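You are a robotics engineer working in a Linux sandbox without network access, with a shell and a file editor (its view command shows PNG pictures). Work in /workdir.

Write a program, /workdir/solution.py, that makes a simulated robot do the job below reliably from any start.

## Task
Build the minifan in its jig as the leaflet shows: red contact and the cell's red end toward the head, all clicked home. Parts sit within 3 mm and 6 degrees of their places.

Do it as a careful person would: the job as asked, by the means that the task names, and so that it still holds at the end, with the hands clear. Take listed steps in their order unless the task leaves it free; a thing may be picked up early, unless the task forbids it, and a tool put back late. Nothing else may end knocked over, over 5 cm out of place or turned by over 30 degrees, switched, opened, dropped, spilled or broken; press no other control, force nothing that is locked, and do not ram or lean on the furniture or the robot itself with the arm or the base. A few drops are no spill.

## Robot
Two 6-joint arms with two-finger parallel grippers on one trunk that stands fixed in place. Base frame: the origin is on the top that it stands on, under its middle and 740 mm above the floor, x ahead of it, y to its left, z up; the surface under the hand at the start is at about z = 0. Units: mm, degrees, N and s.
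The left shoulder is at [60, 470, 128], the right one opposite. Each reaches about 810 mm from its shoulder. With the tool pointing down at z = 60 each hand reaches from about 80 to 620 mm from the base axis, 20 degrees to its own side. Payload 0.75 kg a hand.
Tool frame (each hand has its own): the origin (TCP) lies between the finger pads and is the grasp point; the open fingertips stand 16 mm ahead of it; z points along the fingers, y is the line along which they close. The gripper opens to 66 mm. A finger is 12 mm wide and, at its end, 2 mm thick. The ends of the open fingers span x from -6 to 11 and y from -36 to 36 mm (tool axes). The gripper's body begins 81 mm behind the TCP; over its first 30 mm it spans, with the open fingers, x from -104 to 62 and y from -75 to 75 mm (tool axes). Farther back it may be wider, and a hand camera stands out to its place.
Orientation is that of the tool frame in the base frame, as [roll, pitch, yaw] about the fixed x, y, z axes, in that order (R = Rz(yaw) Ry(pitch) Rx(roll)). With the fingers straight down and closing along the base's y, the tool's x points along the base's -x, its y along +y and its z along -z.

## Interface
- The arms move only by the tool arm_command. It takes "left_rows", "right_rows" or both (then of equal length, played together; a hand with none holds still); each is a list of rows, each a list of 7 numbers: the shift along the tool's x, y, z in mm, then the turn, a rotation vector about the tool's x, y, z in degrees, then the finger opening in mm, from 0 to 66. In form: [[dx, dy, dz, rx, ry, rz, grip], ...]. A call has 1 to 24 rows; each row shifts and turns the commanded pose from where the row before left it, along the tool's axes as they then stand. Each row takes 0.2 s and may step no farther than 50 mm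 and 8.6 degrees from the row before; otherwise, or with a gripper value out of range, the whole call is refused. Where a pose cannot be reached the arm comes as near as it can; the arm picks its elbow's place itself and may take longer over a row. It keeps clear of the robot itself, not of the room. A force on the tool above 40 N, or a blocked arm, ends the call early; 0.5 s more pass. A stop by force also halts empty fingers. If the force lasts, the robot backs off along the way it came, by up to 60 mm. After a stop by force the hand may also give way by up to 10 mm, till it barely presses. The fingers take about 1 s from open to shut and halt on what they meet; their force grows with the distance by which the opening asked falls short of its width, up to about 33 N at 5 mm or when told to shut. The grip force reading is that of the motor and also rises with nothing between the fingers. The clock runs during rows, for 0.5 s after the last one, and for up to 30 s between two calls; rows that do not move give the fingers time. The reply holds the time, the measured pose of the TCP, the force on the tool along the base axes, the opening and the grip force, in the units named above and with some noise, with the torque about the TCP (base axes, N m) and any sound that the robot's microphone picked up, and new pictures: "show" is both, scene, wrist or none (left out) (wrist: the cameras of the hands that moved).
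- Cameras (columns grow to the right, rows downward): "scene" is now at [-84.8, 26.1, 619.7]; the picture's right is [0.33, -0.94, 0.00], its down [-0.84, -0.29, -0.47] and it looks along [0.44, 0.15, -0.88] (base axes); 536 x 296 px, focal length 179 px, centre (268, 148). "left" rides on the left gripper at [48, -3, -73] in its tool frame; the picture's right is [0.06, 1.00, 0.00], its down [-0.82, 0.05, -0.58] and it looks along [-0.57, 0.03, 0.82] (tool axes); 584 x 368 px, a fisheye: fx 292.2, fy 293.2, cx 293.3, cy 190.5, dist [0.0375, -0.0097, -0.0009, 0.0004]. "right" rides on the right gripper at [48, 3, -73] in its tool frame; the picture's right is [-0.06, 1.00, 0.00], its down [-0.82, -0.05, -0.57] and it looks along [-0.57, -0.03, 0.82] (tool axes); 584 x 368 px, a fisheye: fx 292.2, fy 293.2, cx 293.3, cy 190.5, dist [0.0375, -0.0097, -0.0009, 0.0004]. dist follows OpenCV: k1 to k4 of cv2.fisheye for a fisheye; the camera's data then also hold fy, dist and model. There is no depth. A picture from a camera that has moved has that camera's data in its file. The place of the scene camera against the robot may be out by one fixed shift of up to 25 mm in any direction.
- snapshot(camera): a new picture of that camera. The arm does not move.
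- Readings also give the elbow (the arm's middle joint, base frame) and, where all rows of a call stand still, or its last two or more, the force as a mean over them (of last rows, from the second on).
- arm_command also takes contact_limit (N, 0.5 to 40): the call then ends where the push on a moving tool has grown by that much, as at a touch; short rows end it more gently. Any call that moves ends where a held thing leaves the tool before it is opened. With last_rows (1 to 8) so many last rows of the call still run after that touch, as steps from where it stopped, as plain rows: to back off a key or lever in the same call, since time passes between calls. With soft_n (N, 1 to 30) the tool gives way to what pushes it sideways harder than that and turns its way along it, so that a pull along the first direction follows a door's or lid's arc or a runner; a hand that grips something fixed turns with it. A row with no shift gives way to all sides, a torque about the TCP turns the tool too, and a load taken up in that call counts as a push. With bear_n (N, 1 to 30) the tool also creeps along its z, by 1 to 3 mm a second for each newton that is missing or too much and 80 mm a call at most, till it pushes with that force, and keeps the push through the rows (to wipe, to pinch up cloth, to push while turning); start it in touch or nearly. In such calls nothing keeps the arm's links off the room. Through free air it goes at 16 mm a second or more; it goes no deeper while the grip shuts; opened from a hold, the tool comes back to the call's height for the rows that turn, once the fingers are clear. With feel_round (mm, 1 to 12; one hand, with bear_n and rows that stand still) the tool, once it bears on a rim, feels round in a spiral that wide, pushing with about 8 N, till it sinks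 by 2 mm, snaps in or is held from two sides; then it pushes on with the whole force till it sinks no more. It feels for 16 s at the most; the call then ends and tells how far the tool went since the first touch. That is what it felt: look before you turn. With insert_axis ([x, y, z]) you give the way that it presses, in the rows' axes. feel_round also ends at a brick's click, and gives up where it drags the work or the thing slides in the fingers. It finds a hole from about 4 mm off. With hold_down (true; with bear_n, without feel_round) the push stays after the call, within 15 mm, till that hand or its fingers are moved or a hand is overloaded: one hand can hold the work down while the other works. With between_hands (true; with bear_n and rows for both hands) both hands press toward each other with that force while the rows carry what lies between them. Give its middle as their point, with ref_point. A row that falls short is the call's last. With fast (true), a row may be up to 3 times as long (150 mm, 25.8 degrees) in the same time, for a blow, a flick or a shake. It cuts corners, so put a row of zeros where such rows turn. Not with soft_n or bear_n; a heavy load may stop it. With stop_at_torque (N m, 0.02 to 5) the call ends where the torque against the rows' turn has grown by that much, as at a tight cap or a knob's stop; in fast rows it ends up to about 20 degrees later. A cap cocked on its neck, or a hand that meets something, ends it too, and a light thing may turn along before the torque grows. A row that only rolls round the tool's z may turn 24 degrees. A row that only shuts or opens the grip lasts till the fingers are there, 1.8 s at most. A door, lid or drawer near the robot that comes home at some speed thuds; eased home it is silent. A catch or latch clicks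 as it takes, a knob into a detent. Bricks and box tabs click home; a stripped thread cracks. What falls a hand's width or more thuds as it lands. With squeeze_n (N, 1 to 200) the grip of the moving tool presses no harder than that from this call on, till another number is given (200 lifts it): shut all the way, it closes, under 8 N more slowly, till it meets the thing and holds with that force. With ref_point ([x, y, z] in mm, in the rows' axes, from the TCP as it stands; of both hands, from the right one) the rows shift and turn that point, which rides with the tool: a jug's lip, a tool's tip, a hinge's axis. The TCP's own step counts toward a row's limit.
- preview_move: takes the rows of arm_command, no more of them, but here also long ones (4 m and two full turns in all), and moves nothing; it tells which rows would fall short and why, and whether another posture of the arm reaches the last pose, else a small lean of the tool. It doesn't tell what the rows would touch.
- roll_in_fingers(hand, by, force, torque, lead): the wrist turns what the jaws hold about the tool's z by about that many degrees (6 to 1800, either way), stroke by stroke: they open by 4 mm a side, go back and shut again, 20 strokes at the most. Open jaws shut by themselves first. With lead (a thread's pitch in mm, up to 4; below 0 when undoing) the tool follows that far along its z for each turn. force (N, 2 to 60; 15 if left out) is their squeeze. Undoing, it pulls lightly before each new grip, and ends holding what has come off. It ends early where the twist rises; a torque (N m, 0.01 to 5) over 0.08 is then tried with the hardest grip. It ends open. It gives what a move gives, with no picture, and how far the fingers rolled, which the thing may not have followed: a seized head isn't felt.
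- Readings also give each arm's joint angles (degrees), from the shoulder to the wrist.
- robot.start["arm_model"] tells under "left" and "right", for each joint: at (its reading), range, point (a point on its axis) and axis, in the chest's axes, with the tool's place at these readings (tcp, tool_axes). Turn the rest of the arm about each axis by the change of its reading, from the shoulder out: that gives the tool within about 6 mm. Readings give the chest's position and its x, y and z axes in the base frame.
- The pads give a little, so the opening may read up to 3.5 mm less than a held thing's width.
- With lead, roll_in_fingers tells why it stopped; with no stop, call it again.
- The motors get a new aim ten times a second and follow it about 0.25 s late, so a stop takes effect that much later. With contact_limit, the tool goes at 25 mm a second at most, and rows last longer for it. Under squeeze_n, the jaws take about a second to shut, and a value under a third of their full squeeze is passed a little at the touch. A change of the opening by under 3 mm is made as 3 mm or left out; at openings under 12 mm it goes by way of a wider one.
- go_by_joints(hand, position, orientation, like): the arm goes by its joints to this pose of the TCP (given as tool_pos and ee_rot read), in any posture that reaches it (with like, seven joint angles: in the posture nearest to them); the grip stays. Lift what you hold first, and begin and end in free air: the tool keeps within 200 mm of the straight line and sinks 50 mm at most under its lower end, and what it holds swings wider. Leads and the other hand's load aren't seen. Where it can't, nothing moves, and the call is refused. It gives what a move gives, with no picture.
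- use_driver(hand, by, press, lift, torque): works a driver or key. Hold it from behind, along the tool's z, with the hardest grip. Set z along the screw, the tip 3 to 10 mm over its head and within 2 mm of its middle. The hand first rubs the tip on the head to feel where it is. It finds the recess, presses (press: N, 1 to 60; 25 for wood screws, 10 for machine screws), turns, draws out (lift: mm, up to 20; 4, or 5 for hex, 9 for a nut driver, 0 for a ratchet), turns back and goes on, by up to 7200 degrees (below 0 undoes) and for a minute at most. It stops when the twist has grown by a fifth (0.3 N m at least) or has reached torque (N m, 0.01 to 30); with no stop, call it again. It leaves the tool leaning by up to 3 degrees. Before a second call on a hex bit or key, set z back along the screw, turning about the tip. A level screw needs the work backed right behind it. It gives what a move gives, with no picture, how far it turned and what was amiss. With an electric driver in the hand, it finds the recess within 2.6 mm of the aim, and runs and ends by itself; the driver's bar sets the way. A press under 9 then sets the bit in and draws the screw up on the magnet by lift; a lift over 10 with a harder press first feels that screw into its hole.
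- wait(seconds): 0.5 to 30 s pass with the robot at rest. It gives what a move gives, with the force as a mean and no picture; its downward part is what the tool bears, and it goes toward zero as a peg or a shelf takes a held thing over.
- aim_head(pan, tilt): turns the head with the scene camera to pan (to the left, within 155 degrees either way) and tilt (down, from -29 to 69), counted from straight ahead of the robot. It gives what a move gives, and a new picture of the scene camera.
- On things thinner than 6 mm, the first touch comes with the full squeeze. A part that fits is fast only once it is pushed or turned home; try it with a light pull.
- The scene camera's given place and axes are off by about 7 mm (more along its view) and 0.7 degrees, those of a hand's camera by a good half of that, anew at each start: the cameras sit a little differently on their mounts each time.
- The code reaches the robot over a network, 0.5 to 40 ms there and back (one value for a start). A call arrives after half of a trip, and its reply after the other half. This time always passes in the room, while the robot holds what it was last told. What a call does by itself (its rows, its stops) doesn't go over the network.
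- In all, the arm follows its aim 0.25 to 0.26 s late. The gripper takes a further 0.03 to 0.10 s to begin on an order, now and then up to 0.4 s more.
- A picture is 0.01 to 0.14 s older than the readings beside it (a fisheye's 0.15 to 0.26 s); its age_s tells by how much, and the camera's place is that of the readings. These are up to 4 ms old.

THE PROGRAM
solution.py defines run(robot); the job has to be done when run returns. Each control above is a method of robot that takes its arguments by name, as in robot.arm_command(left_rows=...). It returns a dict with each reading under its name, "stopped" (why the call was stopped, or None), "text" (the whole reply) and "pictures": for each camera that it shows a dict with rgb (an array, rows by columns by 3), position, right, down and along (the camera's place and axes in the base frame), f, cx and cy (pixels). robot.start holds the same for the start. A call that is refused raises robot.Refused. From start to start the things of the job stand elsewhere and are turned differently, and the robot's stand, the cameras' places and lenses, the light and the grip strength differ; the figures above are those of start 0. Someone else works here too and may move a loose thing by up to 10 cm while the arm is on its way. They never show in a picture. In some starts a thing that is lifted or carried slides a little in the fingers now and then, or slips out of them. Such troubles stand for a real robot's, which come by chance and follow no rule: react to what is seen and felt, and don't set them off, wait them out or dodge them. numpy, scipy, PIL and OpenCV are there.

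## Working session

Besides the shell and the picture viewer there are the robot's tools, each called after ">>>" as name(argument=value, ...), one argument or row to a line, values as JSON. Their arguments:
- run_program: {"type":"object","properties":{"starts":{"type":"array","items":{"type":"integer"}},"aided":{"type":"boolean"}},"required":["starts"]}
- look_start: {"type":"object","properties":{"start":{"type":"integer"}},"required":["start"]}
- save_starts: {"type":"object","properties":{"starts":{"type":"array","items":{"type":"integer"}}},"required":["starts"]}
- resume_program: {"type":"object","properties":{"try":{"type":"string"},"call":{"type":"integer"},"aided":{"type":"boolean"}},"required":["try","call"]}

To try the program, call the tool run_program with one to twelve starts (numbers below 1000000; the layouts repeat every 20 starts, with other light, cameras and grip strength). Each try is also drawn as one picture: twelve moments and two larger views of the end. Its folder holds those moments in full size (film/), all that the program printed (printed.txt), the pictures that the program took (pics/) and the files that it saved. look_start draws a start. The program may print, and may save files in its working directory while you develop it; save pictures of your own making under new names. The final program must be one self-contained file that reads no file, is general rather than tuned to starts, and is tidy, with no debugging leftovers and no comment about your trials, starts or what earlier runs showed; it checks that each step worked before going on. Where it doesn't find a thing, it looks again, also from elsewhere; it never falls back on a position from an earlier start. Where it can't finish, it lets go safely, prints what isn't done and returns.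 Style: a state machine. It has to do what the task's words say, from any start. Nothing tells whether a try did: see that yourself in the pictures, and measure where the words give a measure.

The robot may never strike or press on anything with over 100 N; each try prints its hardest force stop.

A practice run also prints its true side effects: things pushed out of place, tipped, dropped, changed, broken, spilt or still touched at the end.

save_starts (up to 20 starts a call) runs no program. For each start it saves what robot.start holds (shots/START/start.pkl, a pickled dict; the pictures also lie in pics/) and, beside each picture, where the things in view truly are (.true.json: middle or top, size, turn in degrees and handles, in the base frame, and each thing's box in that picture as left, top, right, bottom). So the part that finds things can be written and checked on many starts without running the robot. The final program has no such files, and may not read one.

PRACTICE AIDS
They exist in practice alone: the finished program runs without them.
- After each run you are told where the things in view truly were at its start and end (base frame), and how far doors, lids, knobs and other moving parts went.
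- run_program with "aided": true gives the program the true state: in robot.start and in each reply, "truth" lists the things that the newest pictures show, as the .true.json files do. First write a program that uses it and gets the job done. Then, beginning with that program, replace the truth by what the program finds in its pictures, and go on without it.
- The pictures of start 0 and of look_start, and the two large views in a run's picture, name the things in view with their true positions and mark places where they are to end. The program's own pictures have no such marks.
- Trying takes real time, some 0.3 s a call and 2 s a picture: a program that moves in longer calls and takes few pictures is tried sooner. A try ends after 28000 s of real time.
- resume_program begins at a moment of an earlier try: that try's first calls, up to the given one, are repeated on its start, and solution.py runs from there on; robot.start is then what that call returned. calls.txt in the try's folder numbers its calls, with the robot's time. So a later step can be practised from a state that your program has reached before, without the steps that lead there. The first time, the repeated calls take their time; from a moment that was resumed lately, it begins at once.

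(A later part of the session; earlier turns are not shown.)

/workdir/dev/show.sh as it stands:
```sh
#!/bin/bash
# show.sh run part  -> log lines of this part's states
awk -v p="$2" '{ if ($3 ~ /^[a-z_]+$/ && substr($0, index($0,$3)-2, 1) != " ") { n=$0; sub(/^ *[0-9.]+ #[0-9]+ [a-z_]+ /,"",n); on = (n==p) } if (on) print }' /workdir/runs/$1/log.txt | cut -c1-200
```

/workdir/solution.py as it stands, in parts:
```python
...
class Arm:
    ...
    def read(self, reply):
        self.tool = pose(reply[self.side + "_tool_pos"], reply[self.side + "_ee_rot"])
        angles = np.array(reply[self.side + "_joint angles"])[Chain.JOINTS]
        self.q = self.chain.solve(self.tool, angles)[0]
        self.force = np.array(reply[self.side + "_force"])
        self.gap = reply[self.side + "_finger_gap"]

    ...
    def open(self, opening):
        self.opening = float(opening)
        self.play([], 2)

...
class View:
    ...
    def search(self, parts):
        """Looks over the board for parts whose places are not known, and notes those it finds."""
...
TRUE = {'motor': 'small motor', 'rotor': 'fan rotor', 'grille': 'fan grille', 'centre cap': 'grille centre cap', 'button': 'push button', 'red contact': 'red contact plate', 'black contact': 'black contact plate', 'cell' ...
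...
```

>>> run_program(
  starts=[20,22,25,27,30,31,32,34,35,36,37,38],
  aided=true,
)

```text
start 20: the program ran to its end; ended at 644 s after 549 calls; force stops 0; side effects: none; picture: runs/015_start20/film.png
truly, at the start (base frame, mm): small motor middle [360.0, 195.0, 34.0], turned -90.0 degrees; circuit board middle [275.0, 195.0, 29.0], turned -90.0 degrees; red contact plate middle [330.0, -50.0, 30.0], turned -90.0 degrees; black contact plate middle [330.0, -130.0, 30.0], turned -90.0 degrees; battery cell middle [445.0, -230.0, 30.0], turned -90.0 degrees; strap eye middle [310.0, -220.0, 28.0], turned -90.0 degrees; motor clamp middle [350.0, 275.0, 29.0], turned -90.0 degrees; fan rotor middle [463.0, 228.0, 29.0], turned -90.0 degrees; fan grille middle [453.0, 365.0, 40.0], turned -90.0 degrees; grille centre cap middle [335.0, 360.0, 27.0], turned -90.0 degrees; push button middle [270.0, 275.0, 27.0], turned -90.0 degrees; switch cover middle [470.0, -45.0, 31.0], turned -90.0 degrees; battery lid middle [447.0, -137.0, 31.0], turned -90.0 degrees; minifan shell middle [384.0, 75.0, 29.0], turned -90.0 degrees; minifan jig board middle [375.0, 75.0, 14.0], turned -90.0 degrees; minifan leaflet middle [646.0, 78.0, 133.0], turned -90.0 degrees
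truly, at the end (base frame, mm): red contact plate middle [356.0, 75.0, 32.0], turned -90.0 degrees; black contact plate middle [287.0, 75.0, 32.0], turned -90.0 degrees; battery cell middle [322.0, 75.0, 32.0], turned -90.0 degrees; strap eye middle [266.0, 75.0, 30.0], turned -90.0 degrees; motor clamp middle [446.0, 75.0, 31.0], turned -88.0 degrees; fan rotor middle [446.0, 73.0, 48.0], turned -90.0 degrees; fan grille middle [446.0, 75.0, 50.0], turned -90.0 degrees; grille centre cap middle [446.0, 75.0, 65.0], turned -90.0 degrees; push button middle [379.0, 74.0, 43.0], turned -90.0 degrees; switch cover middle [378.0, 75.0, 35.0], turned -90.0 degrees; battery lid middle [315.0, 75.0, 35.0], turned -90.0 degrees; folded yellow t-shirt middle [315.0, -472.0, 31.0], turned -89.0 degrees; folded yellow t-shirt middle [325.0, -468.0, 10.0], turned -91.0 degrees; minifan shell middle [383.0, 75.0, 29.0], turned -90.0 degrees; minifan jig board middle [375.0, 75.0, 14.0], turned -90.0 degrees; yellow t-shirt middle [610.0, -466.0, 28.0], its own corners (two of the hem, then the upper outer ends) [[547.0, -448.0, 2.0], [576.0, -535.0, 2.0], [606.0, -562.0, 1.0], [566.0, -384.0, 1.0]], the middle of its top edge [710.0, -487.0, 2.0], 20% lying open
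Setback: the motor clamp is not between the fingers.
The minifan is built.

start 22: the program ran to its end; ended at 558 s after 493 calls; force stops 0; side effects: none; picture: runs/015_start22/film.png
truly, at the start (base frame, mm): small motor middle [360.0, 145.0, 34.0], turned -90.0 degrees; circuit board middle [275.0, 145.0, 29.0], turned -90.0 degrees; red contact plate middle [330.0, -100.0, 30.0], turned -90.0 degrees; black contact plate middle [330.0, -180.0, 30.0], turned -90.0 degrees; battery cell middle [445.0, -280.0, 30.0], turned -90.0 degrees; strap eye middle [310.0, -270.0, 28.0], turned -90.0 degrees; motor clamp middle [350.0, 225.0, 29.0], turned -90.0 degrees; fan rotor middle [463.0, 178.0, 29.0], turned -90.0 degrees; fan grille middle [453.0, 315.0, 40.0], turned -90.0 degrees; grille centre cap middle [335.0, 310.0, 27.0], turned -90.0 degrees; push button middle [270.0, 225.0, 27.0], turned -90.0 degrees; switch cover middle [470.0, -95.0, 31.0], turned -90.0 degrees; battery lid middle [447.0, -187.0, 31.0], turned -90.0 degrees; minifan shell middle [384.0, 25.0, 29.0], turned -90.0 degrees; minifan jig board middle [375.0, 25.0, 14.0], turned -90.0 degrees; minifan leaflet middle [640.0, 25.0, 133.0], turned -90.0 degrees
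truly, at the end (base frame, mm): circuit board middle [378.0, 25.0, 34.0], turned -90.0 degrees; red contact plate middle [357.0, 25.0, 32.0], turned -91.0 degrees; black contact plate middle [287.0, 25.0, 32.0], turned -90.0 degrees; battery cell middle [321.0, 24.0, 32.0], turned -90.0 degrees; strap eye middle [266.0, 24.0, 30.0], turned -90.0 degrees; motor clamp middle [447.0, 25.0, 31.0], turned -90.0 degrees; fan rotor middle [447.0, 23.0, 48.0], turned -91.0 degrees; fan grille middle [447.0, 25.0, 50.0], turned -90.0 degrees; grille centre cap middle [447.0, 25.0, 65.0], turned -90.0 degrees; push button middle [378.0, 25.0, 43.0], turned -90.0 degrees; switch cover middle [379.0, 25.0, 35.0], turned -90.0 degrees; battery lid middle [316.0, 25.0, 35.0], turned -90.0 degrees; folded yellow t-shirt middle [315.0, -522.0, 31.0], turned -89.0 degrees; folded yellow t-shirt middle [325.0, -518.0, 10.0], turned -91.0 degrees
The minifan is built.

start 25: the program ran to its end; ended at 693 s after 575 calls; force stops 0; side effects: none; picture: runs/015_start25/film.png
truly, at the start (base frame, mm): small motor middle [360.0, 195.0, 34.0], turned -90.0 degrees; circuit board middle [275.0, 195.0, 29.0], turned -90.0 degrees; red contact plate middle [330.0, -50.0, 30.0], turned -90.0 degrees; black contact plate middle [330.0, -130.0, 30.0], turned -90.0 degrees; battery cell middle [445.0, -230.0, 30.0], turned -90.0 degrees; strap eye middle [310.0, -220.0, 28.0], turned -90.0 degrees; motor clamp middle [350.0, 275.0, 29.0], turned -90.0 degrees; fan rotor middle [463.0, 228.0, 29.0], turned -90.0 degrees; fan grille middle [453.0, 365.0, 40.0], turned -90.0 degrees; grille centre cap middle [335.0, 360.0, 27.0], turned -90.0 degrees; push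 button middle [270.0, 275.0, 27.0], turned -90.0 degrees; switch cover middle [470.0, -45.0, 31.0], turned -90.0 degrees; battery lid middle [447.0, -137.0, 31.0], turned -90.0 degrees; minifan shell middle [384.0, 75.0, 29.0], turned -90.0 degrees; minifan jig board middle [375.0, 75.0, 14.0], turned -90.0 degrees; minifan leaflet middle [640.0, 75.0, 133.0], turned -90.0 degrees
truly, at the end (base frame, mm): red contact plate middle [357.0, 75.0, 32.0], turned -90.0 degrees; black contact plate middle [287.0, 74.0, 32.0], turned -90.0 degrees; battery cell middle [322.0, 76.0, 33.0], turned -90.0 degrees; strap eye middle [266.0, 75.0, 30.0], turned -90.0 degrees; motor clamp middle [446.0, 75.0, 31.0], turned -90.0 degrees; fan rotor middle [447.0, 73.0, 48.0], turned -90.0 degrees; fan grille middle [446.0, 75.0, 50.0], turned -90.0 degrees; grille centre cap middle [446.0, 75.0, 65.0], turned -90.0 degrees; push button middle [378.0, 75.0, 43.0], turned -89.0 degrees; switch cover middle [378.0, 75.0, 35.0], turned -90.0 degrees; battery lid middle [315.0, 75.0, 35.0], turned -90.0 degrees; folded yellow t-shirt middle [315.0, -472.0, 31.0], turned -89.0 degrees; folded yellow t-shirt middle [325.0, -468.0, 10.0], turned -91.0 degrees; minifan shell middle [383.0, 75.0, 29.0], turned -90.0 degrees; minifan jig board middle [375.0, 75.0, 14.0], turned -90.0 degrees; yellow t-shirt middle [610.0, -466.0, 28.0], its own corners (two of the hem, then the upper outer ends) [[547.0, -448.0, 2.0], [576.0, -535.0, 2.0], [606.0, -562.0, 1.0], [566.0, -383.0, 1.0]], the middle of its top edge [710.0, -487.0, 2.0], 20% lying open
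Setback: the switch cover does not go in.
Setback: the cell is not between the fingers.
The minifan is built.

start 27: the program ran to its end; ended at 697 s after 564 calls; force stops 0; side effects: none; picture: runs/015_start27/film.png
truly, at the start (base frame, mm): small motor middle [360.0, 195.0, 34.0], turned -90.0 degrees; circuit board middle [275.0, 195.0, 29.0], turned -90.0 degrees; red contact plate middle [330.0, -50.0, 30.0], turned -90.0 degrees; black contact plate middle [330.0, -130.0, 30.0], turned -90.0 degrees; battery cell middle [445.0, -230.0, 30.0], turned -90.0 degrees; strap eye middle [310.0, -220.0, 28.0], turned -90.0 degrees; motor clamp middle [350.0, 275.0, 29.0], turned -90.0 degrees; fan rotor middle [463.0, 228.0, 29.0], turned -90.0 degrees; fan grille middle [453.0, 365.0, 40.0], turned -90.0 degrees; grille centre cap middle [335.0, 360.0, 27.0], turned -90.0 degrees; push button middle [270.0, 275.0, 27.0], turned -90.0 degrees; switch cover middle [470.0, -45.0, 31.0], turned -90.0 degrees; battery lid middle [447.0, -137.0, 31.0], turned -90.0 degrees; minifan shell middle [384.0, 75.0, 29.0], turned -90.0 degrees; minifan jig board middle [375.0, 75.0, 14.0], turned -90.0 degrees; minifan leaflet middle [640.0, 75.0, 133.0], turned -90.0 degrees
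truly, at the end (base frame, mm): red contact plate middle [358.0, 76.0, 32.0], turned -90.0 degrees; black contact plate middle [288.0, 76.0, 32.0], turned -90.0 degrees; battery cell middle [322.0, 76.0, 33.0], turned -90.0 degrees; strap eye middle [267.0, 76.0, 30.0], turned -90.0 degrees; motor clamp middle [447.0, 76.0, 31.0], turned -91.0 degrees; fan rotor middle [447.0, 73.0, 48.0], turned -90.0 degrees; fan grille middle [447.0, 76.0, 50.0], turned -90.0 degrees; grille centre cap middle [447.0, 76.0, 65.0], turned -90.0 degrees; push button middle [379.0, 76.0, 43.0], turned -90.0 degrees; switch cover middle [379.0, 76.0, 35.0], turned -90.0 degrees; battery lid middle [316.0, 76.0, 35.0], turned -90.0 degrees; folded yellow t-shirt middle [315.0, -472.0, 31.0], turned -89.0 degrees; folded yellow t-shirt middle [325.0, -468.0, 10.0], turned -91.0 degrees; minifan shell middle [384.0, 76.0, 29.0], turned -90.0 degrees; minifan jig board middle [375.0, 75.0, 14.0], turned -90.0 degrees; yellow t-shirt middle [610.0, -466.0, 28.0], its own corners (two of the hem, then the upper outer ends) [[547.0, -448.0, 2.0], [576.0, -535.0, 2.0], [606.0, -562.0, 1.0], [566.0, -384.0, 1.0]], the middle of its top edge [710.0, -487.0, 2.0], 20% lying open
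Setback: the motor clamp is not between the fingers.
The minifan is built.

start 30: the program ran to its end; ended at 703 s after 641 calls; force stops 0; side effects: none; picture: runs/015_start30/film.png
truly, at the start (base frame, mm): small motor middle [360.0, 195.0, 34.0], turned -90.0 degrees; circuit board middle [275.0, 195.0, 29.0], turned -90.0 degrees; red contact plate middle [330.0, -50.0, 30.0], turned -90.0 degrees; black contact plate middle [330.0, -130.0, 30.0], turned -90.0 degrees; battery cell middle [445.0, -230.0, 30.0], turned -90.0 degrees; strap eye middle [310.0, -220.0, 28.0], turned -90.0 degrees; motor clamp middle [350.0, 275.0, 29.0], turned -90.0 degrees; fan rotor middle [463.0, 228.0, 29.0], turned -90.0 degrees; fan grille middle [453.0, 365.0, 40.0], turned -90.0 degrees; grille centre cap middle [335.0, 360.0, 27.0], turned -90.0 degrees; push button middle [270.0, 275.0, 27.0], turned -90.0 degrees; switch cover middle [470.0, -45.0, 31.0], turned -90.0 degrees; battery lid middle [447.0, -137.0, 31.0], turned -90.0 degrees; minifan shell middle [384.0, 75.0, 29.0], turned -90.0 degrees; minifan jig board middle [375.0, 75.0, 14.0], turned -90.0 degrees; minifan leaflet middle [640.0, 75.0, 133.0], turned -90.0 degrees
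truly, at the end (base frame, mm): red contact plate middle [357.0, 75.0, 32.0], turned -90.0 degrees; black contact plate middle [287.0, 74.0, 32.0], turned -90.0 degrees; battery cell middle [322.0, 75.0, 33.0], turned -90.0 degrees; strap eye middle [266.0, 74.0, 30.0], turned -90.0 degrees; motor clamp middle [447.0, 75.0, 31.0], turned -89.0 degrees; fan rotor middle [447.0, 73.0, 48.0], turned -90.0 degrees; fan grille middle [447.0, 75.0, 50.0], turned -90.0 degrees; grille centre cap middle [447.0, 75.0, 65.0], turned -90.0 degrees; push button middle [379.0, 74.0, 43.0], turned -90.0 degrees; switch cover middle [379.0, 75.0, 35.0], turned -90.0 degrees; battery lid middle [316.0, 75.0, 35.0], turned -90.0 degrees; folded yellow t-shirt middle [315.0, -472.0, 31.0], turned -89.0 degrees; folded yellow t-shirt middle [325.0, -468.0, 10.0], turned -91.0 degrees; minifan shell middle [384.0, 75.0, 29.0], turned -90.0 degrees; minifan jig board middle [375.0, 75.0, 14.0], turned -90.0 degrees; yellow t-shirt middle [610.0, -466.0, 28.0], its own corners (two of the hem, then the upper outer ends) [[547.0, -448.0, 2.0], [576.0, -535.0, 2.0], [606.0, -562.0, 1.0], [566.0, -383.0, 1.0]], the middle of its top edge [710.0, -487.0, 2.0], 20% lying open
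Setback: the battery lid does not go in.
Setback: the battery lid does not go in.
Setback: the battery lid does not go in.
The minifan is built.

start 31: the program ran to its end; ended at 694 s after 576 calls; force stops 0; side effects: none; picture: runs/015_start31/film.png
truly, at the start (base frame, mm): small motor middle [360.0, 195.0, 34.0], turned -90.0 degrees; circuit board middle [275.0, 195.0, 29.0], turned -90.0 degrees; red contact plate middle [330.0, -50.0, 30.0], turned -90.0 degrees; black contact plate middle [330.0, -130.0, 30.0], turned -90.0 degrees; battery cell middle [445.0, -230.0, 30.0], turned -90.0 degrees; strap eye middle [310.0, -220.0, 28.0], turned -90.0 degrees; motor clamp middle [350.0, 275.0, 29.0], turned -90.0 degrees; fan rotor middle [463.0, 228.0, 29.0], turned -90.0 degrees; fan grille middle [453.0, 365.0, 40.0], turned -90.0 degrees; grille centre cap middle [335.0, 360.0, 27.0], turned -90.0 degrees; push button middle [270.0, 275.0, 27.0], turned -90.0 degrees; switch cover middle [470.0, -45.0, 31.0], turned -90.0 degrees; battery lid middle [447.0, -137.0, 31.0], turned -90.0 degrees; minifan shell middle [384.0, 75.0, 29.0], turned -90.0 degrees; minifan jig board middle [375.0, 75.0, 14.0], turned -90.0 degrees; minifan leaflet middle [640.0, 75.0, 133.0], turned -90.0 degrees
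truly, at the end (base frame, mm): red contact plate middle [357.0, 75.0, 32.0], turned -90.0 degrees; black contact plate middle [287.0, 76.0, 32.0], turned -90.0 degrees; battery cell middle [323.0, 74.0, 32.0], turned -90.0 degrees; strap eye middle [267.0, 76.0, 30.0], turned -90.0 degrees; motor clamp middle [447.0, 75.0, 31.0], turned -90.0 degrees; fan rotor middle [447.0, 73.0, 48.0], turned -90.0 degrees; fan grille middle [447.0, 75.0, 50.0], turned -90.0 degrees; grille centre cap middle [447.0, 75.0, 65.0], turned -90.0 degrees; push button middle [378.0, 76.0, 43.0], turned -90.0 degrees; switch cover middle [379.0, 75.0, 35.0], turned -90.0 degrees; battery lid middle [316.0, 75.0, 35.0], turned -90.0 degrees; folded yellow t-shirt middle [315.0, -472.0, 31.0], turned -89.0 degrees; folded yellow t-shirt middle [325.0, -468.0, 10.0], turned -91.0 degrees; minifan shell middle [384.0, 75.0, 29.0], turned -90.0 degrees; minifan jig board middle [375.0, 75.0, 14.0], turned -90.0 degrees; yellow t-shirt middle [610.0, -466.0, 28.0], its own corners (two of the hem, then the upper outer ends) [[547.0, -448.0, 2.0], [576.0, -535.0, 2.0], [606.0, -562.0, 1.0], [566.0, -384.0, 1.0]], the middle of its top edge [710.0, -487.0, 2.0], 20% lying open
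Setback: the strap eye does not go in.
The minifan is built.

start 32: the program ran to its end; ended at 651 s after 535 calls; force stops 0; side effects: none; picture: runs/015_start32/film.png
truly, at the start (base frame, mm): small motor middle [360.0, 195.0, 34.0], turned -90.0 degrees; circuit board middle [275.0, 195.0, 29.0], turned -90.0 degrees; red contact plate middle [330.0, -50.0, 30.0], turned -90.0 degrees; black contact plate middle [330.0, -130.0, 30.0], turned -90.0 degrees; battery cell middle [445.0, -230.0, 30.0], turned -90.0 degrees; strap eye middle [310.0, -220.0, 28.0], turned -90.0 degrees; motor clamp middle [350.0, 275.0, 29.0], turned -90.0 degrees; fan rotor middle [463.0, 228.0, 29.0], turned -90.0 degrees; fan grille middle [453.0, 365.0, 40.0], turned -90.0 degrees; grille centre cap middle [335.0, 360.0, 27.0], turned -90.0 degrees; push button middle [270.0, 275.0, 27.0], turned -90.0 degrees; switch cover middle [470.0, -45.0, 31.0], turned -90.0 degrees; battery lid middle [447.0, -137.0, 31.0], turned -90.0 degrees; minifan shell middle [384.0, 75.0, 29.0], turned -90.0 degrees; minifan jig board middle [375.0, 75.0, 14.0], turned -90.0 degrees; minifan leaflet middle [640.0, 75.0, 133.0], turned -90.0 degrees
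truly, at the end (base frame, mm): red contact plate middle [357.0, 76.0, 32.0], turned -90.0 degrees; black contact plate middle [287.0, 75.0, 32.0], turned -90.0 degrees; battery cell middle [321.0, 75.0, 33.0], turned -90.0 degrees; strap eye middle [266.0, 75.0, 30.0], turned -90.0 degrees; motor clamp middle [447.0, 75.0, 31.0], turned -90.0 degrees; fan rotor middle [447.0, 73.0, 48.0], turned -90.0 degrees; fan grille middle [447.0, 75.0, 50.0], turned -90.0 degrees; grille centre cap middle [447.0, 75.0, 65.0], turned -90.0 degrees; push button middle [378.0, 75.0, 43.0], turned -90.0 degrees; switch cover middle [379.0, 75.0, 35.0], turned -90.0 degrees; battery lid middle [316.0, 75.0, 35.0], turned -90.0 degrees; folded yellow t-shirt middle [315.0, -472.0, 31.0], turned -89.0 degrees; folded yellow t-shirt middle [325.0, -468.0, 10.0], turned -91.0 degrees; minifan shell middle [384.0, 75.0, 29.0], turned -90.0 degrees; minifan jig board middle [375.0, 75.0, 14.0], turned -90.0 degrees; yellow t-shirt middle [610.0, -466.0, 28.0], its own corners (two of the hem, then the upper outer ends) [[547.0, -448.0, 2.0], [576.0, -535.0, 2.0], [606.0, -562.0, 1.0], [566.0, -384.0, 1.0]], the middle of its top edge [710.0, -487.0, 2.0], 20% lying open
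Setback: the circuit board does not go in.
The minifan is built.

start 34: the program ran to its end; ended at 740 s after 602 calls; force stops 0; side effects: none; picture: runs/015_start34/film.png
truly, at the start (base frame, mm): small motor middle [360.0, 195.0, 34.0], turned -90.0 degrees; circuit board middle [275.0, 195.0, 29.0], turned -90.0 degrees; red contact plate middle [330.0, -50.0, 30.0], turned -90.0 degrees; black contact plate middle [330.0, -130.0, 30.0], turned -90.0 degrees; battery cell middle [445.0, -230.0, 30.0], turned -90.0 degrees; strap eye middle [310.0, -220.0, 28.0], turned -90.0 degrees; motor clamp middle [350.0, 275.0, 29.0], turned -90.0 degrees; fan rotor middle [463.0, 228.0, 29.0], turned -90.0 degrees; fan grille middle [453.0, 365.0, 40.0], turned -90.0 degrees; grille centre cap middle [335.0, 360.0, 27.0], turned -90.0 degrees; push button middle [270.0, 275.0, 27.0], turned -90.0 degrees; switch cover middle [470.0, -45.0, 31.0], turned -90.0 degrees; battery lid middle [447.0, -137.0, 31.0], turned -90.0 degrees; minifan shell middle [384.0, 75.0, 29.0], turned -90.0 degrees; minifan jig board middle [375.0, 75.0, 14.0], turned -90.0 degrees; minifan leaflet middle [640.0, 75.0, 133.0], turned -90.0 degrees
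truly, at the end (base frame, mm): red contact plate middle [357.0, 76.0, 32.0], turned -90.0 degrees; black contact plate middle [287.0, 75.0, 32.0], turned -90.0 degrees; battery cell middle [322.0, 75.0, 32.0], turned -90.0 degrees; strap eye middle [266.0, 76.0, 30.0], turned -90.0 degrees; motor clamp middle [447.0, 75.0, 31.0], turned -90.0 degrees; fan rotor middle [447.0, 73.0, 48.0], turned -90.0 degrees; fan grille middle [447.0, 75.0, 50.0], turned -90.0 degrees; grille centre cap middle [447.0, 75.0, 65.0], turned -90.0 degrees; push button middle [379.0, 76.0, 43.0], turned -91.0 degrees; switch cover middle [379.0, 75.0, 35.0], turned -91.0 degrees; battery lid middle [316.0, 75.0, 35.0], turned -90.0 degrees; folded yellow t-shirt middle [315.0, -472.0, 31.0], turned -89.0 degrees; folded yellow t-shirt middle [325.0, -468.0, 10.0], turned -91.0 degrees; minifan shell middle [384.0, 75.0, 29.0], turned -90.0 degrees; minifan jig board middle [375.0, 75.0, 14.0], turned -90.0 degrees; yellow t-shirt middle [610.0, -466.0, 28.0], its own corners (two of the hem, then the upper outer ends) [[547.0, -448.0, 2.0], [576.0, -535.0, 2.0], [606.0, -562.0, 1.0], [566.0, -384.0, 1.0]], the middle of its top edge [710.0, -487.0, 2.0], 20% lying open
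Setback: the circuit board does not go in.
Setback: the strap eye seems to be out of reach.
Setback: the strap eye is not where it was.
The minifan is built.

start 35: the program ran to its end; ended at 644 s after 546 calls; force stops 0; side effects: none; picture: runs/015_start35/film.png
truly, at the start (base frame, mm): small motor middle [360.0, 195.0, 34.0], turned -90.0 degrees; circuit board middle [275.0, 195.0, 29.0], turned -90.0 degrees; red contact plate middle [330.0, -50.0, 30.0], turned -90.0 degrees; black contact plate middle [330.0, -130.0, 30.0], turned -90.0 degrees; battery cell middle [445.0, -230.0, 30.0], turned -90.0 degrees; strap eye middle [310.0, -220.0, 28.0], turned -90.0 degrees; motor clamp middle [350.0, 275.0, 29.0], turned -90.0 degrees; fan rotor middle [463.0, 228.0, 29.0], turned -90.0 degrees; fan grille middle [453.0, 365.0, 40.0], turned -90.0 degrees; grille centre cap middle [335.0, 360.0, 27.0], turned -90.0 degrees; push button middle [270.0, 275.0, 27.0], turned -90.0 degrees; switch cover middle [470.0, -45.0, 31.0], turned -90.0 degrees; battery lid middle [447.0, -137.0, 31.0], turned -90.0 degrees; minifan shell middle [384.0, 75.0, 29.0], turned -90.0 degrees; minifan jig board middle [375.0, 75.0, 14.0], turned -90.0 degrees; minifan leaflet middle [640.0, 75.0, 133.0], turned -90.0 degrees
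truly, at the end (base frame, mm): red contact plate middle [358.0, 75.0, 32.0], turned -90.0 degrees; black contact plate middle [288.0, 75.0, 32.0], turned -90.0 degrees; battery cell middle [323.0, 76.0, 32.0], turned -90.0 degrees; strap eye middle [267.0, 75.0, 30.0], turned -90.0 degrees; motor clamp middle [448.0, 75.0, 31.0], turned -90.0 degrees; fan rotor middle [448.0, 73.0, 48.0], turned -89.0 degrees; fan grille middle [448.0, 75.0, 50.0], turned -89.0 degrees; grille centre cap middle [448.0, 75.0, 65.0], turned -89.0 degrees; push button middle [379.0, 75.0, 43.0], turned -89.0 degrees; switch cover middle [380.0, 75.0, 35.0], turned -90.0 degrees; battery lid middle [317.0, 75.0, 35.0], turned -90.0 degrees; folded yellow t-shirt middle [315.0, -472.0, 31.0], turned -89.0 degrees; folded yellow t-shirt middle [325.0, -468.0, 10.0], turned -91.0 degrees; minifan shell middle [385.0, 75.0, 29.0], turned -90.0 degrees; minifan jig board middle [375.0, 75.0, 14.0], turned -90.0 degrees; yellow t-shirt middle [610.0, -466.0, 28.0], its own corners (two of the hem, then the upper outer ends) [[547.0, -448.0, 2.0], [576.0, -535.0, 2.0], [606.0, -562.0, 1.0], [566.0, -384.0, 1.0]], the middle of its top edge [710.0, -487.0, 2.0], 20% lying open
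Setback: the circuit board does not go in.
The minifan is built.

start 36: the program ran to its end; ended at 624 s after 528 calls; force stops 0; side effects: none; picture: runs/015_start36/film.png
truly, at the start (base frame, mm): small motor middle [360.0, 195.0, 34.0], turned -90.0 degrees; circuit board middle [275.0, 195.0, 29.0], turned -90.0 degrees; red contact plate middle [330.0, -50.0, 30.0], turned -90.0 degrees; black contact plate middle [330.0, -130.0, 30.0], turned -90.0 degrees; battery cell middle [445.0, -230.0, 30.0], turned -90.0 degrees; strap eye middle [310.0, -220.0, 28.0], turned -90.0 degrees; motor clamp middle [350.0, 275.0, 29.0], turned -90.0 degrees; fan rotor middle [463.0, 228.0, 29.0], turned -90.0 degrees; fan grille middle [453.0, 365.0, 40.0], turned -90.0 degrees; grille centre cap middle [335.0, 360.0, 27.0], turned -90.0 degrees; push button middle [270.0, 275.0, 27.0], turned -90.0 degrees; switch cover middle [470.0, -45.0, 31.0], turned -90.0 degrees; battery lid middle [447.0, -137.0, 31.0], turned -90.0 degrees; minifan shell middle [384.0, 75.0, 29.0], turned -90.0 degrees; minifan jig board middle [375.0, 75.0, 14.0], turned -90.0 degrees; minifan leaflet middle [640.0, 75.0, 133.0], turned -90.0 degrees
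truly, at the end (base frame, mm): red contact plate middle [357.0, 75.0, 32.0], turned -90.0 degrees; black contact plate middle [287.0, 74.0, 32.0], turned -90.0 degrees; battery cell middle [322.0, 75.0, 32.0], turned -89.0 degrees; strap eye middle [266.0, 74.0, 30.0], turned -90.0 degrees; motor clamp middle [447.0, 75.0, 31.0], turned -90.0 degrees; fan rotor middle [447.0, 73.0, 48.0], turned -90.0 degrees; fan grille middle [447.0, 75.0, 50.0], turned -90.0 degrees; grille centre cap middle [447.0, 75.0, 65.0], turned -90.0 degrees; push button middle [379.0, 75.0, 43.0], turned -89.0 degrees; switch cover middle [379.0, 75.0, 35.0], turned -89.0 degrees; battery lid middle [316.0, 75.0, 35.0], turned -90.0 degrees; folded yellow t-shirt middle [315.0, -472.0, 31.0], turned -89.0 degrees; folded yellow t-shirt middle [325.0, -468.0, 10.0], turned -91.0 degrees; minifan shell middle [384.0, 75.0, 29.0], turned -90.0 degrees; minifan jig board middle [375.0, 75.0, 14.0], turned -90.0 degrees; yellow t-shirt middle [610.0, -466.0, 28.0], its own corners (two of the hem, then the upper outer ends) [[547.0, -448.0, 2.0], [576.0, -535.0, 2.0], [606.0, -562.0, 1.0], [566.0, -383.0, 1.0]], the middle of its top edge [710.0, -487.0, 2.0], 20% lying open
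Setback: stopped in row 3 (right hand): the held thing left the tool; the commanded pose is now the measured one.
The minifan is built.

start 37: the program ran to its end; ended at 602 s after 492 calls; force stops 0; side effects: none; picture: runs/015_start37/film.png
truly, at the start (base frame, mm): small motor middle [360.0, 195.0, 34.0], turned -90.0 degrees; circuit board middle [275.0, 195.0, 29.0], turned -90.0 degrees; red contact plate middle [330.0, -50.0, 30.0], turned -90.0 degrees; black contact plate middle [330.0, -130.0, 30.0], turned -90.0 degrees; battery cell middle [445.0, -230.0, 30.0], turned -90.0 degrees; strap eye middle [310.0, -220.0, 28.0], turned -90.0 degrees; motor clamp middle [350.0, 275.0, 29.0], turned -90.0 degrees; fan rotor middle [463.0, 228.0, 29.0], turned -90.0 degrees; fan grille middle [453.0, 365.0, 40.0], turned -90.0 degrees; grille centre cap middle [335.0, 360.0, 27.0], turned -90.0 degrees; push button middle [270.0, 275.0, 27.0], turned -90.0 degrees; switch cover middle [470.0, -45.0, 31.0], turned -90.0 degrees; battery lid middle [447.0, -137.0, 31.0], turned -90.0 degrees; minifan shell middle [384.0, 75.0, 29.0], turned -90.0 degrees; minifan jig board middle [375.0, 75.0, 14.0], turned -90.0 degrees; minifan leaflet middle [640.0, 75.0, 133.0], turned -90.0 degrees
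truly, at the end (base frame, mm): red contact plate middle [357.0, 75.0, 32.0], turned -90.0 degrees; black contact plate middle [287.0, 75.0, 32.0], turned -90.0 degrees; battery cell middle [323.0, 76.0, 32.0], turned -90.0 degrees; strap eye middle [267.0, 75.0, 30.0], turned -90.0 degrees; motor clamp middle [447.0, 75.0, 31.0], turned -90.0 degrees; fan rotor middle [447.0, 73.0, 48.0], turned -90.0 degrees; fan grille middle [447.0, 75.0, 50.0], turned -89.0 degrees; grille centre cap middle [447.0, 75.0, 65.0], turned -89.0 degrees; push button middle [379.0, 75.0, 43.0], turned -90.0 degrees; switch cover middle [379.0, 75.0, 35.0], turned -90.0 degrees; battery lid middle [316.0, 75.0, 35.0], turned -90.0 degrees; folded yellow t-shirt middle [315.0, -472.0, 31.0], turned -89.0 degrees; folded yellow t-shirt middle [325.0, -468.0, 10.0], turned -91.0 degrees; minifan shell middle [384.0, 75.0, 29.0], turned -90.0 degrees; minifan jig board middle [375.0, 75.0, 14.0], turned -90.0 degrees; yellow t-shirt middle [610.0, -466.0, 28.0], its own corners (two of the hem, then the upper outer ends) [[547.0, -448.0, 2.0], [576.0, -535.0, 2.0], [606.0, -562.0, 1.0], [566.0, -383.0, 1.0]], the middle of its top edge [710.0, -487.0, 2.0], 20% lying open
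Setback: the battery lid does not go in.
The minifan is built.

start 38: the program ran to its end; ended at 637 s after 532 calls; force stops 0; side effects: none; picture: runs/015_start38/film.png
truly, at the start (base frame, mm): small motor middle [360.0, 195.0, 34.0], turned -90.0 degrees; circuit board middle [275.0, 195.0, 29.0], turned -90.0 degrees; red contact plate middle [330.0, -50.0, 30.0], turned -90.0 degrees; black contact plate middle [330.0, -130.0, 30.0], turned -90.0 degrees; battery cell middle [445.0, -230.0, 30.0], turned -90.0 degrees; strap eye middle [310.0, -220.0, 28.0], turned -90.0 degrees; motor clamp middle [350.0, 275.0, 29.0], turned -90.0 degrees; fan rotor middle [463.0, 228.0, 29.0], turned -90.0 degrees; fan grille middle [453.0, 365.0, 40.0], turned -90.0 degrees; grille centre cap middle [335.0, 360.0, 27.0], turned -90.0 degrees; push button middle [270.0, 275.0, 27.0], turned -90.0 degrees; switch cover middle [470.0, -45.0, 31.0], turned -90.0 degrees; battery lid middle [447.0, -137.0, 31.0], turned -90.0 degrees; minifan shell middle [384.0, 75.0, 29.0], turned -90.0 degrees; minifan jig board middle [375.0, 75.0, 14.0], turned -90.0 degrees; minifan leaflet middle [640.0, 75.0, 133.0], turned -90.0 degrees
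truly, at the end (base frame, mm): circuit board middle [379.0, 75.0, 34.0], turned -90.0 degrees; red contact plate middle [357.0, 75.0, 32.0], turned -90.0 degrees; black contact plate middle [287.0, 74.0, 32.0], turned -90.0 degrees; strap eye middle [266.0, 75.0, 30.0], turned -90.0 degrees; motor clamp middle [447.0, 75.0, 31.0], turned -89.0 degrees; fan rotor middle [447.0, 72.0, 48.0], turned -90.0 degrees; fan grille middle [447.0, 75.0, 50.0], turned -90.0 degrees; grille centre cap middle [447.0, 75.0, 65.0], turned -91.0 degrees; push button middle [379.0, 75.0, 43.0], turned -90.0 degrees; switch cover middle [379.0, 75.0, 35.0], turned -90.0 degrees; battery lid middle [316.0, 75.0, 35.0], turned -90.0 degrees; folded yellow t-shirt middle [315.0, -472.0, 31.0], turned -89.0 degrees; folded yellow t-shirt middle [325.0, -468.0, 10.0], turned -91.0 degrees; minifan shell middle [384.0, 75.0, 29.0], turned -90.0 degrees; minifan jig board middle [375.0, 75.0, 14.0], turned -90.0 degrees; yellow t-shirt middle [610.0, -466.0, 28.0], its own corners (two of the hem, then the upper outer ends) [[547.0, -448.0, 2.0], [576.0, -535.0, 2.0], [606.0, -562.0, 1.0], [566.0, -383.0, 1.0]], the middle of its top edge [710.0, -487.0, 2.0], 20% lying open
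The minifan is built.
```

```bash
cd /workdir; cp solution.py dev/sol_015.py; cat > dev/ctx.sh <<'EOF'
#!/bin/bash
# ctx.sh RUN PATTERN before after
grep -E -B$3 -A$4 "$2" /workdir/runs/$1/log.txt | sed -E 's/dhand \[[^]]*\]//; s/ +/ /g; s/\[ /[/g; s/ \]/]/g' | cut -c1-190
EOF
chmod +x dev/ctx.sh; dev/ctx.sh 015_start36 "STOPPED" 8 22; cat > dev/held.py <<'EOF'
import re,glob,sys,numpy as np
np.set_printoptions(linewidth=200,suppress=True,precision=1)
BIAS={'rotor':(0,-2,-1.1),'grille':(0,0,-.6),'switch cover':(-.5,0,-.6),'battery lid':(-.5,0,0),'strap eye':(-1,0,0),'cell':(-.7,0,.6)}
for f in sorted(glob.glob('/workdir/runs/'+sys.argv[1]+'_*/log.txt')):
    st=''; L=open(f).read().split('\n')
    for i,l in enumerate(L):
        m=re.match(r'\s*[\d.]+ #\d+ ([a-z_]+) (.*)',l)
        if m: st=m.group(1)
        m=re.search(r'#(\d+).*\] ([a-z ]+) ([\d.]+)/(\d+) d .* at \[([^\]]*)\] TRUE \[([^\]]*)\] z(-?\d+) yaw(-?\d+) tilt(\d+)',l)
        if m and st=='align':
            at=np.array(m.group(5).split(),float); tr=np.array(m.group(6).split()+[m.group(7)],float)
            d=tr-at[:3]-BIAS.get(m.group(2),(0,0,.6)); s=re.search(r'slid\? ([\d.]+)',L[i+1])
            if abs(d[:2]).max()>1.6 or abs(d[2])>1.7 or int(m.group(9))>2 or (s and float(s.group(1))>max(.6,float(m.group(3))+.15)): print(f[14:25],m.group(1),m.group(2),m.group(3),d,'tilt',m.group(9),at[3:],re.sub(' +',' ',L[i+1][14:]))
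EOF
python3 dev/held.py 015
```

```text
 474.1 #387 move right [-3.09 -305.13 26.37] miss [0.81 -2.39 1.88 -0. -0.19 -0.23] q [37. 15. 106. -15. 44. -136.]
 475.6 #389 settle True 2 [0.86 -2.42 1.91 -0. -0.19 -0.23] -> [1.37 -1.02 2.24 0.2 -0.38 -0.06]
 476.4 #390 see jig 0.92/198 cell 1.00/250 d [-0.32 0.07 -0.03 0. -0.01 0.17] at [-3.4 -305.06 -0.04 -0. -0.01 0.15] TRUE [-2 -305] z0 yaw0 tilt0
 477.4 #391 move right [-3.41 -305.06 9.96] miss [-2.59 -1.3 0.69 -0.18 0.04 -0.14] q [36. 17. 107. -15. 42. -135.]
 478.1 #392 settle True 1 [-2.6 -1.37 0.69 -0.18 0.04 -0.14] -> [-1.31 0.16 1.8 0.3 -0.13 -0.07]
 478.9 #393 see jig 0.88/211 cell 1.00/292 d [-0.27 0.03 -0.05 -0. -0.01 -0.18] at [-3.67 -305.03 -0.09 -0. -0.02 -0.03] TRUE [-2 -305] z0 yaw0 tilt0
 479.7 #394 settle True 1 [-0.96 0.53 0.16 0.22 -0.31 -0.3] -> [-0.39 0.12 -0.38 -0.09 -0.02 -0.21]
 482.9 #396 !! stopped in row 3 (right hand): the held thing left the tool; the commanded pose is now the measured one {'stopped in row 3 (right hand)': 'the held thing left the tool; the co
 482.9 #396 STOPPED stopped in row 3 (right hand): the held thing left the tool; the commanded pose is now the measured one
 482.9 #396 recover cell
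 484.0 #397 find_part cell
 484.9 #398 move right [-3.59 -304.88 60.] miss [-1.44 0.85 0.06 0.61 0.38 0.55] q [37. 12. 104. -14. 50. -137.]
 491.0 #400 move right [-85.38 -304.89 174.] miss [1.19 0.05 -0.03 0.36 0.37 -0.26] q [37. 5. 87. 2. 89. 33.]
 491.7 #401 see jig 0.80/630 
 491.7 #401 search {'cell': ([-3.3, -304.3], 0)}
 491.7 #401 choose_grasp cell
 491.7 #401 approach cell
 498.7 #403 move right [-3.31 -304.34 73.5] miss [1.05 0.55 -0.55 0.39 0.1 0.49] q [37. 10. 102. -13. 53. -138.]
 499.4 #404 see jig 0.97/415 cell 1.00/171 d [-0.23 0.38 -0.01 0. -0. -0.06] at [-3.53 -303.97 -0.01 -0. -0. -0.16] TRUE [-2 -304] z-2 yaw0 tilt18
 499.4 #404 search {'cell': ([-3.5, -304.0], 0)}
 499.4 #404 pick cell
 501.8 #405 move right [-3.55 -303.95 26.37] miss [-0.85 -0.67 -1.87 -0.07 0.39 -0.17] q [37. 14. 106. -15. 44. -136.]
 501.8 #405 settle True 0 [-0.94 -0.71 -1.93 -0.07 0.39 -0.17] -> [-0.94 -0.71 -1.93 -0.07 0.39 -0.17]
 502.5 #406 see jig 0.89/190 cell 1.00/242 d [-0.43 -0.03 -0.03 0. -0.01 0.27] at [-3.97 -303.99 -0.04 0. -0.01 0.13] TRUE [-2 -304] z-2 yaw0 tilt18
 503.7 #407 move right [-3.98 -303.99 9.96] miss [-1.49 -0.86 -0.83 -0.07 0.32 0.19] q [37. 16. 107. -16. 42. -134.]
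 503.7 #407 settle True 0 [-1.57 -0.85 -0.87 -0.07 0.32 0.19] -> [-1.57 -0.85 -0.87 -0.07 0.32 0.19]
 504.4 #408 see jig 0.89/212 cell 1.00/283 d [0.01 -0.1 -0.03 -0. -0.01 -0.02] at [-3.97 -304.09 -0.07 0. -0.02 0.12] TRUE [-2 -304] z-2 yaw0 tilt18
 505.4 #409 settle True 1 [-1.44 -0.8 -2.15 -0.13 0.17 0.04] -> [-0.69 -0.19 0.81 0.17 -0.11 0.24]
 507.5 #411 move right [-3.39 -304.01 19.49] miss [0.57 0.34 1.03 0.29 -0.43 0.07] q [37. 16. 106. -15. 44. -136.]
 507.5 #411 carry cell
 508.6 #412 move right [-4.07 -304.42 68.5] miss [2.53 0.59 0.13 -0.04 -0.35 -0.02] q [37. 11. 102. -12. 53. -139.]
015_start20 243 button 0.71 [ 0.2 -0.1 -0.5] tilt 0 [ 0.1  0.1 -0. ]  slid? 1.00/52 [-2.05 0.19 3.74 0.02 -2.23 0.05]
015_start20 245 button 1.00 [ 1.3 -0.2  3.5] tilt 1 [0.6 0.9 0.1]  slid? 1.00/55 [ 0.63 0.13 -1.61 0.02 -1.24 -0.01]
015_start22 271 switch cover 0.64 [1.1 0.4 1.8] tilt 0 [-0.4 -0.4  0.1]  slid? 0.69/197 [ 1.4 -0.03 -1.21 0.15 0.73 0.01]
015_start22 306 red contact 0.87 [ 0.4 -0.  -2.5] tilt 0 [-0.2  0.   0.1]  slid? 0.91/67 [-0.05 0.06 1.72 0.05 -2.1 -0.39]
015_start22 308 red contact 0.96 [ 0.1  0.3 -2.8] tilt 1 [-0.5  0.3 -0.2]  slid? 0.97/77 [-0.36 0.1 0.74 0.04 -1.24 -0.24]
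015_start22 455 battery lid 0.71 [-1.8 -0.6 -3.5] tilt 0 [-0.1 -0.8  0.1]  slid? 1.00/275 [-1.45 -0.06 4.23 -0.03 0.54 -0.04]
015_start25 230 button 0.64 [-0.5  0.1 -0.4] tilt 1 [0.3 0.3 0.4]  slid? 1.00/45 [-3.56 0.2 3.74 0.02 -9.13 0.04]
015_start25 465 cell 0.80 [ 0.6  0.6 -2.4] tilt 2 [-0.6  0.3 -0. ]  slid? 0.77/161 [-1.14 -0.06 0.48 -0.03 -0.37 0.21]
015_start25 468 cell 0.77 [ 1.   0.9 -2. ] tilt 2 [-0.2  0.2 -0.2]  slid? 0.75/156 [-0.16 -0.04 0.41 -0.01 0.59 0.19]
015_start30 574 battery lid 0.89 [-0.7  0.4 -3.3] tilt 5 [-0.4 -0.6 -0.7]  slid? 1.00/325 [ 0.95 0.03 -0.17 -0.03 5.8 0.14]
015_start30 577 battery lid 0.88 [-1.1  0.6 -2.3] tilt 5 [-0.3 -0.4 -0.1]  slid? 1.00/325 [-0.65 -0.19 -1.19 0.04 4.81 -0.39]
015_start30 595 battery lid 0.97 [-0.8  0.7 -2.5] tilt 4 [ 0.1 -0.7  0.1]  slid? 1.00/326 [-0.63 -0.17 -1.22 -0. 4.25 -0.39]
015_start30 596 battery lid 1.00 [-0.8  0.3 -2.4] tilt 4 [ 0.1 -1.6  0.3]  slid? 1.00/326 [-0.5 -0.1 -1.03 0. 3.52 -0.16]
015_start30 610 battery lid 1.00 [-0.8  0.5 -1.5] tilt 3 [-0.  -0.9  0.1]  slid? 1.00/324 [-0.49 -0. -0.73 -0. 2.63 0.05]
015_start30 611 battery lid 1.00 [-0.9  0.4 -1.8] tilt 3 [-0.  -1.4 -0. ]  slid? 1.00/325 [-0.39 -0. -0.46 -0.02 1.86 0.06]
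015_start31 448 cell 0.68 [ 0.2  0.6 -0.1] tilt 3 [-0.8 -0.  -0.5]  slid? 0.79/177 [ 1.14 -0.1 -1.88 -0.04 2.29 0.4 ]
015_start31 450 cell 0.67 [-0.3  0.2 -0.4] tilt 3 [-0.6  0.  -0.5]  slid? 0.75/161 [ 0.68 -0.06 -2.8 0.02 1.21 -0.2 ]
015_start35 265 button 0.80 [-0.3  0.1 -3.1] tilt 2 [ 0.4  0.3 -0. ]  slid? 0.94/46 [-1.64 0.36 3.17 0.03 -4.15 0.06]
015_start35 269 button 0.94 [-0.3  0.3 -2.5] tilt 2 [0.2 0.5 0. ]  slid? 0.98/46 [-1.67 0.25 3.3 0.02 -1.67 0.08]
015_start35 407 black contact 0.86 [-0.3  0.4 -2.2] tilt 0 [-0.5  0.2  0.5]  slid? 0.88/73 [-1.05 -0.03 0.73 0.02 -4.75 -0.19]
015_start35 410 black contact 0.87 [-0.1  0.3 -2.5] tilt 0 [-0.2 -0.1 -0.1]  slid? 0.92/72 [-1.58 0. 2.08 -0. -6.59 0.03]
015_start35 491 strap eye 0.98 [ 1.7 -0.1  1.4] tilt 1 [-0.5  0.1 -0.2]  slid? 0.98/155 [-1.07 -0.2 0.32 -0.02 -1.03 0.51]
015_start36 93 rotor 0.79 [-0.1 -0.8 -1.3] tilt 3 [ 0.7 -0.4  0.9]  slid? 0.84/383 [-0.33 -0.13 0.28 0.49 -2.09 -0.75]
015_start36 230 button 0.60 [ 0.2 -0.3 -1. ] tilt 2 [0.3 0.1 0.1]  slid? 1.00/41 [-3.26 0.2 4.17 0. -4.95 0.06]
015_start36 234 button 1.00 [ 2.  -0.3  4.6] tilt 2 [0.9 0.6 0.2]  slid? 1.00/43 [0.12 0.09 0.15 0.01 0.4 0.05]
015_start36 415 cell 0.72 [ 1.6  0.1 -2.6] tilt 18 [-0.7  0.1 -0.4]  slid? 0.73/178 [ 0.29 -0.04 -0.83 -0.06 1.19 0.62]
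015_start36 418 cell 0.75 [ 1.5 -0.5 -2.7] tilt 18 [-0.5  0.3 -0.1]  slid? 0.76/182 [ 0.44 -0.07 -1.2 0. 2.17 -0.02]
015_start36 470 strap eye 0.98 [ 0.8 -0.5  1.7] tilt 0 [-0.6  0.3 -0.4]  slid? 0.98/161 [-0.94 -0.03 1.96 0. -2.23 0.07]
```

```bash
cd /workdir; for r in 25 30 31 32 34 35 37; do echo "== $r"; grep -B14 "does not go in" runs/015_start$r/log.txt | grep -E "see jig|bear|STOP" | awk '/STOP/{print last; print} /see jig/{print} /bear/{if(!n++||prev~/STOP/)print; last=$0} {prev=$0}' | sed -E 's/dhand \[[^]]*\]//; s/ +/ /g; s/\[ /[/g; s/ \]/]/g' | cut -c1-170; done; dev/show.sh 015_start34 "strap eye" | grep -E "search|STOP|see" | head -12 | sed -E 's/dhand \[[^]]*\]//; s/ +/ /g'; grep -h "search.*strap" runs/015_start34/log.txt | head -3 | cut -c1-330
```

```text
== 25
 375.1 #308 see jig 0.76/1884 switch cover 0.67/205 d [-0.52 -0.1 0.11 0.06 -0.02 0.14] at [-68.99 -2.17 25.79 -0.35 0.03 -0.01] TRUE [-69 -2] z26 yaw0 tilt0
 377.9 #311 see jig 0.73/1885 switch cover 0.72/212 d [-0.15 0. -0.03 -0.02 -0.05 0.04] at [-68.87 0.42 15.78 0.29 0.2 0.24] TRUE [-68 1] z16 yaw0 tilt1
 383.6 #318 bear 3.0 0 off [0.96 -2.19 4.93 -0.19 -0.16 0.06] F [-0.6 -0.7 3.5]
 387.2 #323 bear 3.0 8 off [0.94 -1.98 4.54 -0.18 -0.27 -0.12] F [1.2 -2.4 11.8]
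 387.2 #323 STOPPED the switch cover does not go in
== 30
 629.4 #559 bear 3.0 0 off [0.33 0.27 14.3 0.08 0.06 -0.07] F [-0.3 2.3 1.4]
 639.1 #572 bear 3.0 8 off [0.28 0.97 8.86 -0.58 0.21 -0.93] F [-3.3 -8.7 9.6]
 639.1 #572 STOPPED the battery lid does not go in
 648.4 #583 bear 3.0 0 off [-0.26 0.43 16.7 -0.24 0.34 0.09] F [-2.1 -5.9 -0.2]
 655.9 #593 bear 2.0 8 off [-0.18 0.97 3.03 0.33 -0.35 -0.17] F [1.3 5.4 11.6]
 655.9 #593 STOPPED the battery lid does not go in
 659.0 #596 see jig 0.77/289 battery lid 1.00/320 d [-0.13 0.09 0.29 0.02 -0.87 0.2] at [-132.68 0.71 27.37 0.11 -1.56 0.28] TRUE [-134 1] z25 yaw0 tilt4
 668.2 #608 bear 2.0 8 off [-0.01 0.76 2.89 0.51 -0.41 -0.02] F [2.6 6.8 14.3]
 668.2 #608 STOPPED the battery lid does not go in
== 31
 607.6 #489 see jig 0.83/682 strap eye 1.00/165 d [0.13 0.12 -0.07 -0.01 -0.08 -0.01] at [-177.86 0.38 22.52 -0.57 -0.09 0.41] TRUE [-179 1] z22 yaw0 tilt0
 610.2 #492 see jig 0.84/715 strap eye 0.96/164 d [0.1 0.08 -0.03 -0.02 -0.01 0.07] at [-179.21 -0.37 17.35 -0.65 0.28 -0.15] TRUE [-180 0] z17 yaw0 tilt0
 619.9 #504 bear 3.0 0 off [-0.54 0.62 9.37 -0.15 0.12 -0.17] F [-2.2 -4.9 1.8]
 623.9 #509 bear 3.0 8 off [0.16 1.78 9.35 -0.23 -0.08 -0.11] F [-1.1 -6.2 10.]
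 623.9 #509 STOPPED the strap eye does not go in
== 32
 260.9 #209 see jig 0.72/1787 circuit board 0.45/101 d [0.1 -0.03 -0.02 0.01 -0.01 0.02] at [-67.95 -0.31 23.25 -0.15 0.21 0.22] TRUE [-68 0] z24 yaw0 tilt0
 263.0 #211 see jig 0.70/1797 circuit board 0.29/66 d [0.05 -0.04 -0.01 -0. -0.03 -0.01] at [-68.09 0.66 15.04 0.23 0.14 0.19] TRUE [-68 1] z15 yaw0 tilt1
 266.5 #215 bear 3.0 0 off [-0.25 -1.05 4.35 -0.24 0.17 0.12] F [-0.3 -0.9 1.3]
 270.2 #220 bear 3.0 8 off [0.77 -1.61 4.05 -0.43 -0.32 -0.15] F [1.7 -3. 12.2]
 270.2 #220 STOPPED the circuit board does not go in
== 34
 267.0 #225 see jig 0.69/1704 circuit board 0.48/103 d [-0.06 -0.08 0. 0.02 -0.05 -0.06] at [-67.99 -0.61 15.11 -0.12 0.01 0.04] TRUE [-68 0] z15 yaw0 tilt0
 273.6 #233 bear 3.0 0 off [1.32 -1.9 5.64 -0.25 -0.27 -0.02] F [-0.2 0.8 1.9]
 279.6 #241 bear 3.0 8 off [1.31 -2.15 4.43 -0.15 -0.26 0.01] F [-0.7 1.8 9.5]
 279.6 #241 STOPPED the circuit board does not go in
== 35
 255.7 #214 see jig 0.74/1634 circuit board 0.41/83 d [-0.12 -0.07 -0.01 -0. -0.06 -0.12] at [-67.65 0.11 20.69 0.01 0.13 0.03] TRUE [-67 0] z21 yaw0 tilt0
 259.8 #219 see jig 0.74/1626 circuit board 0.27/55 d [-0.06 0.02 -0. 0.02 -0.06 -0.05] at [-68.44 -0.04 14.28 0.08 -0.05 0.13] TRUE [-68 -1] z14 yaw0 tilt0
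 264.6 #225 bear 3.0 0 off [0.88 -0.43 4.56 -0.09 -0.08 -0.08] F [-1.5 1.7 0.5]
 268.2 #230 bear 3.0 8 off [0.67 -0.69 4.16 -0.26 -0.26 0.19] F [-3.4 2.6 15.4]
 268.2 #230 STOPPED the circuit board does not go in
== 37
 575.2 #469 bear 3.0 0 off [0.08 0.41 13.16 -0.28 0. 0.] F [-1.8 -5.7 0.1]
 584.2 #481 bear 2.4 8 off [1.18 0.39 3.23 -0.53 0.08 -0.68] F [-3.6 -8.7 12.6]
 584.2 #481 STOPPED the battery lid does not go in
 622.5 #514 STOPPED the strap eye seems to be out of reach
 637.3 #519 see jig 0.84/1136 
 637.3 #519 search {'strap eye': ([-138.3, -293.5], -4)}
 645.1 #522 see jig 0.83/431 strap eye 0.50/58 d [ 2.29 -0.87 -0. -0. -0. 4.35] at [-136.14 -295.29 0. 0. -0. -0.02] TRUE [-137 -2
 645.1 #522 search {}
 645.1 #522 STOPPED the strap eye is not where it was
 653.4 #526 see jig 0.95/678 
 653.4 #526 search {'strap eye': ([-138.2, -294.7], 0), 'battery lid': ([-1.3, -212.1], 0)}
 661.6 #529 see jig 0.85/399 strap eye 0.68/78 d [ 0.92 -0.18 0. 0. 0. 0.71] at [-137.24 -295.02 0. -0. -0. 0.43] TRUE [-137 -2
 661.6 #529 search {'strap eye': ([-137.0, -295.1], 0)}
 664.8 #531 see jig 0.79/311 strap eye 0.74/123 d [ 0.1 -0.03 -0.01 -0. -0.01 -0.18] at [-137.08 -295.02 -0. -0. -0.01 0.23] TRUE [-137 -
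 666.5 #533 see jig 0.78/291 strap eye 0.73/130 d [-0.44 -0.08 -0.02 -0. -0.01 0.15] at [-137.51 -295.12 -0.02 -0. -0.02 0.38] TRUE [-137 -
 341.9 #294    search {'red contact': ([-116.6, -125.5], 8), 'black contact': ([-116.6, -205.7], 0), 'strap eye': ([-135.0, -294.4], 175)}
 637.3 #519    search {'strap eye': ([-138.3, -293.5], -4)}
 653.4 #526    search {'strap eye': ([-138.2, -294.7], 0), 'battery lid': ([-1.3, -212.1], 0)}
```

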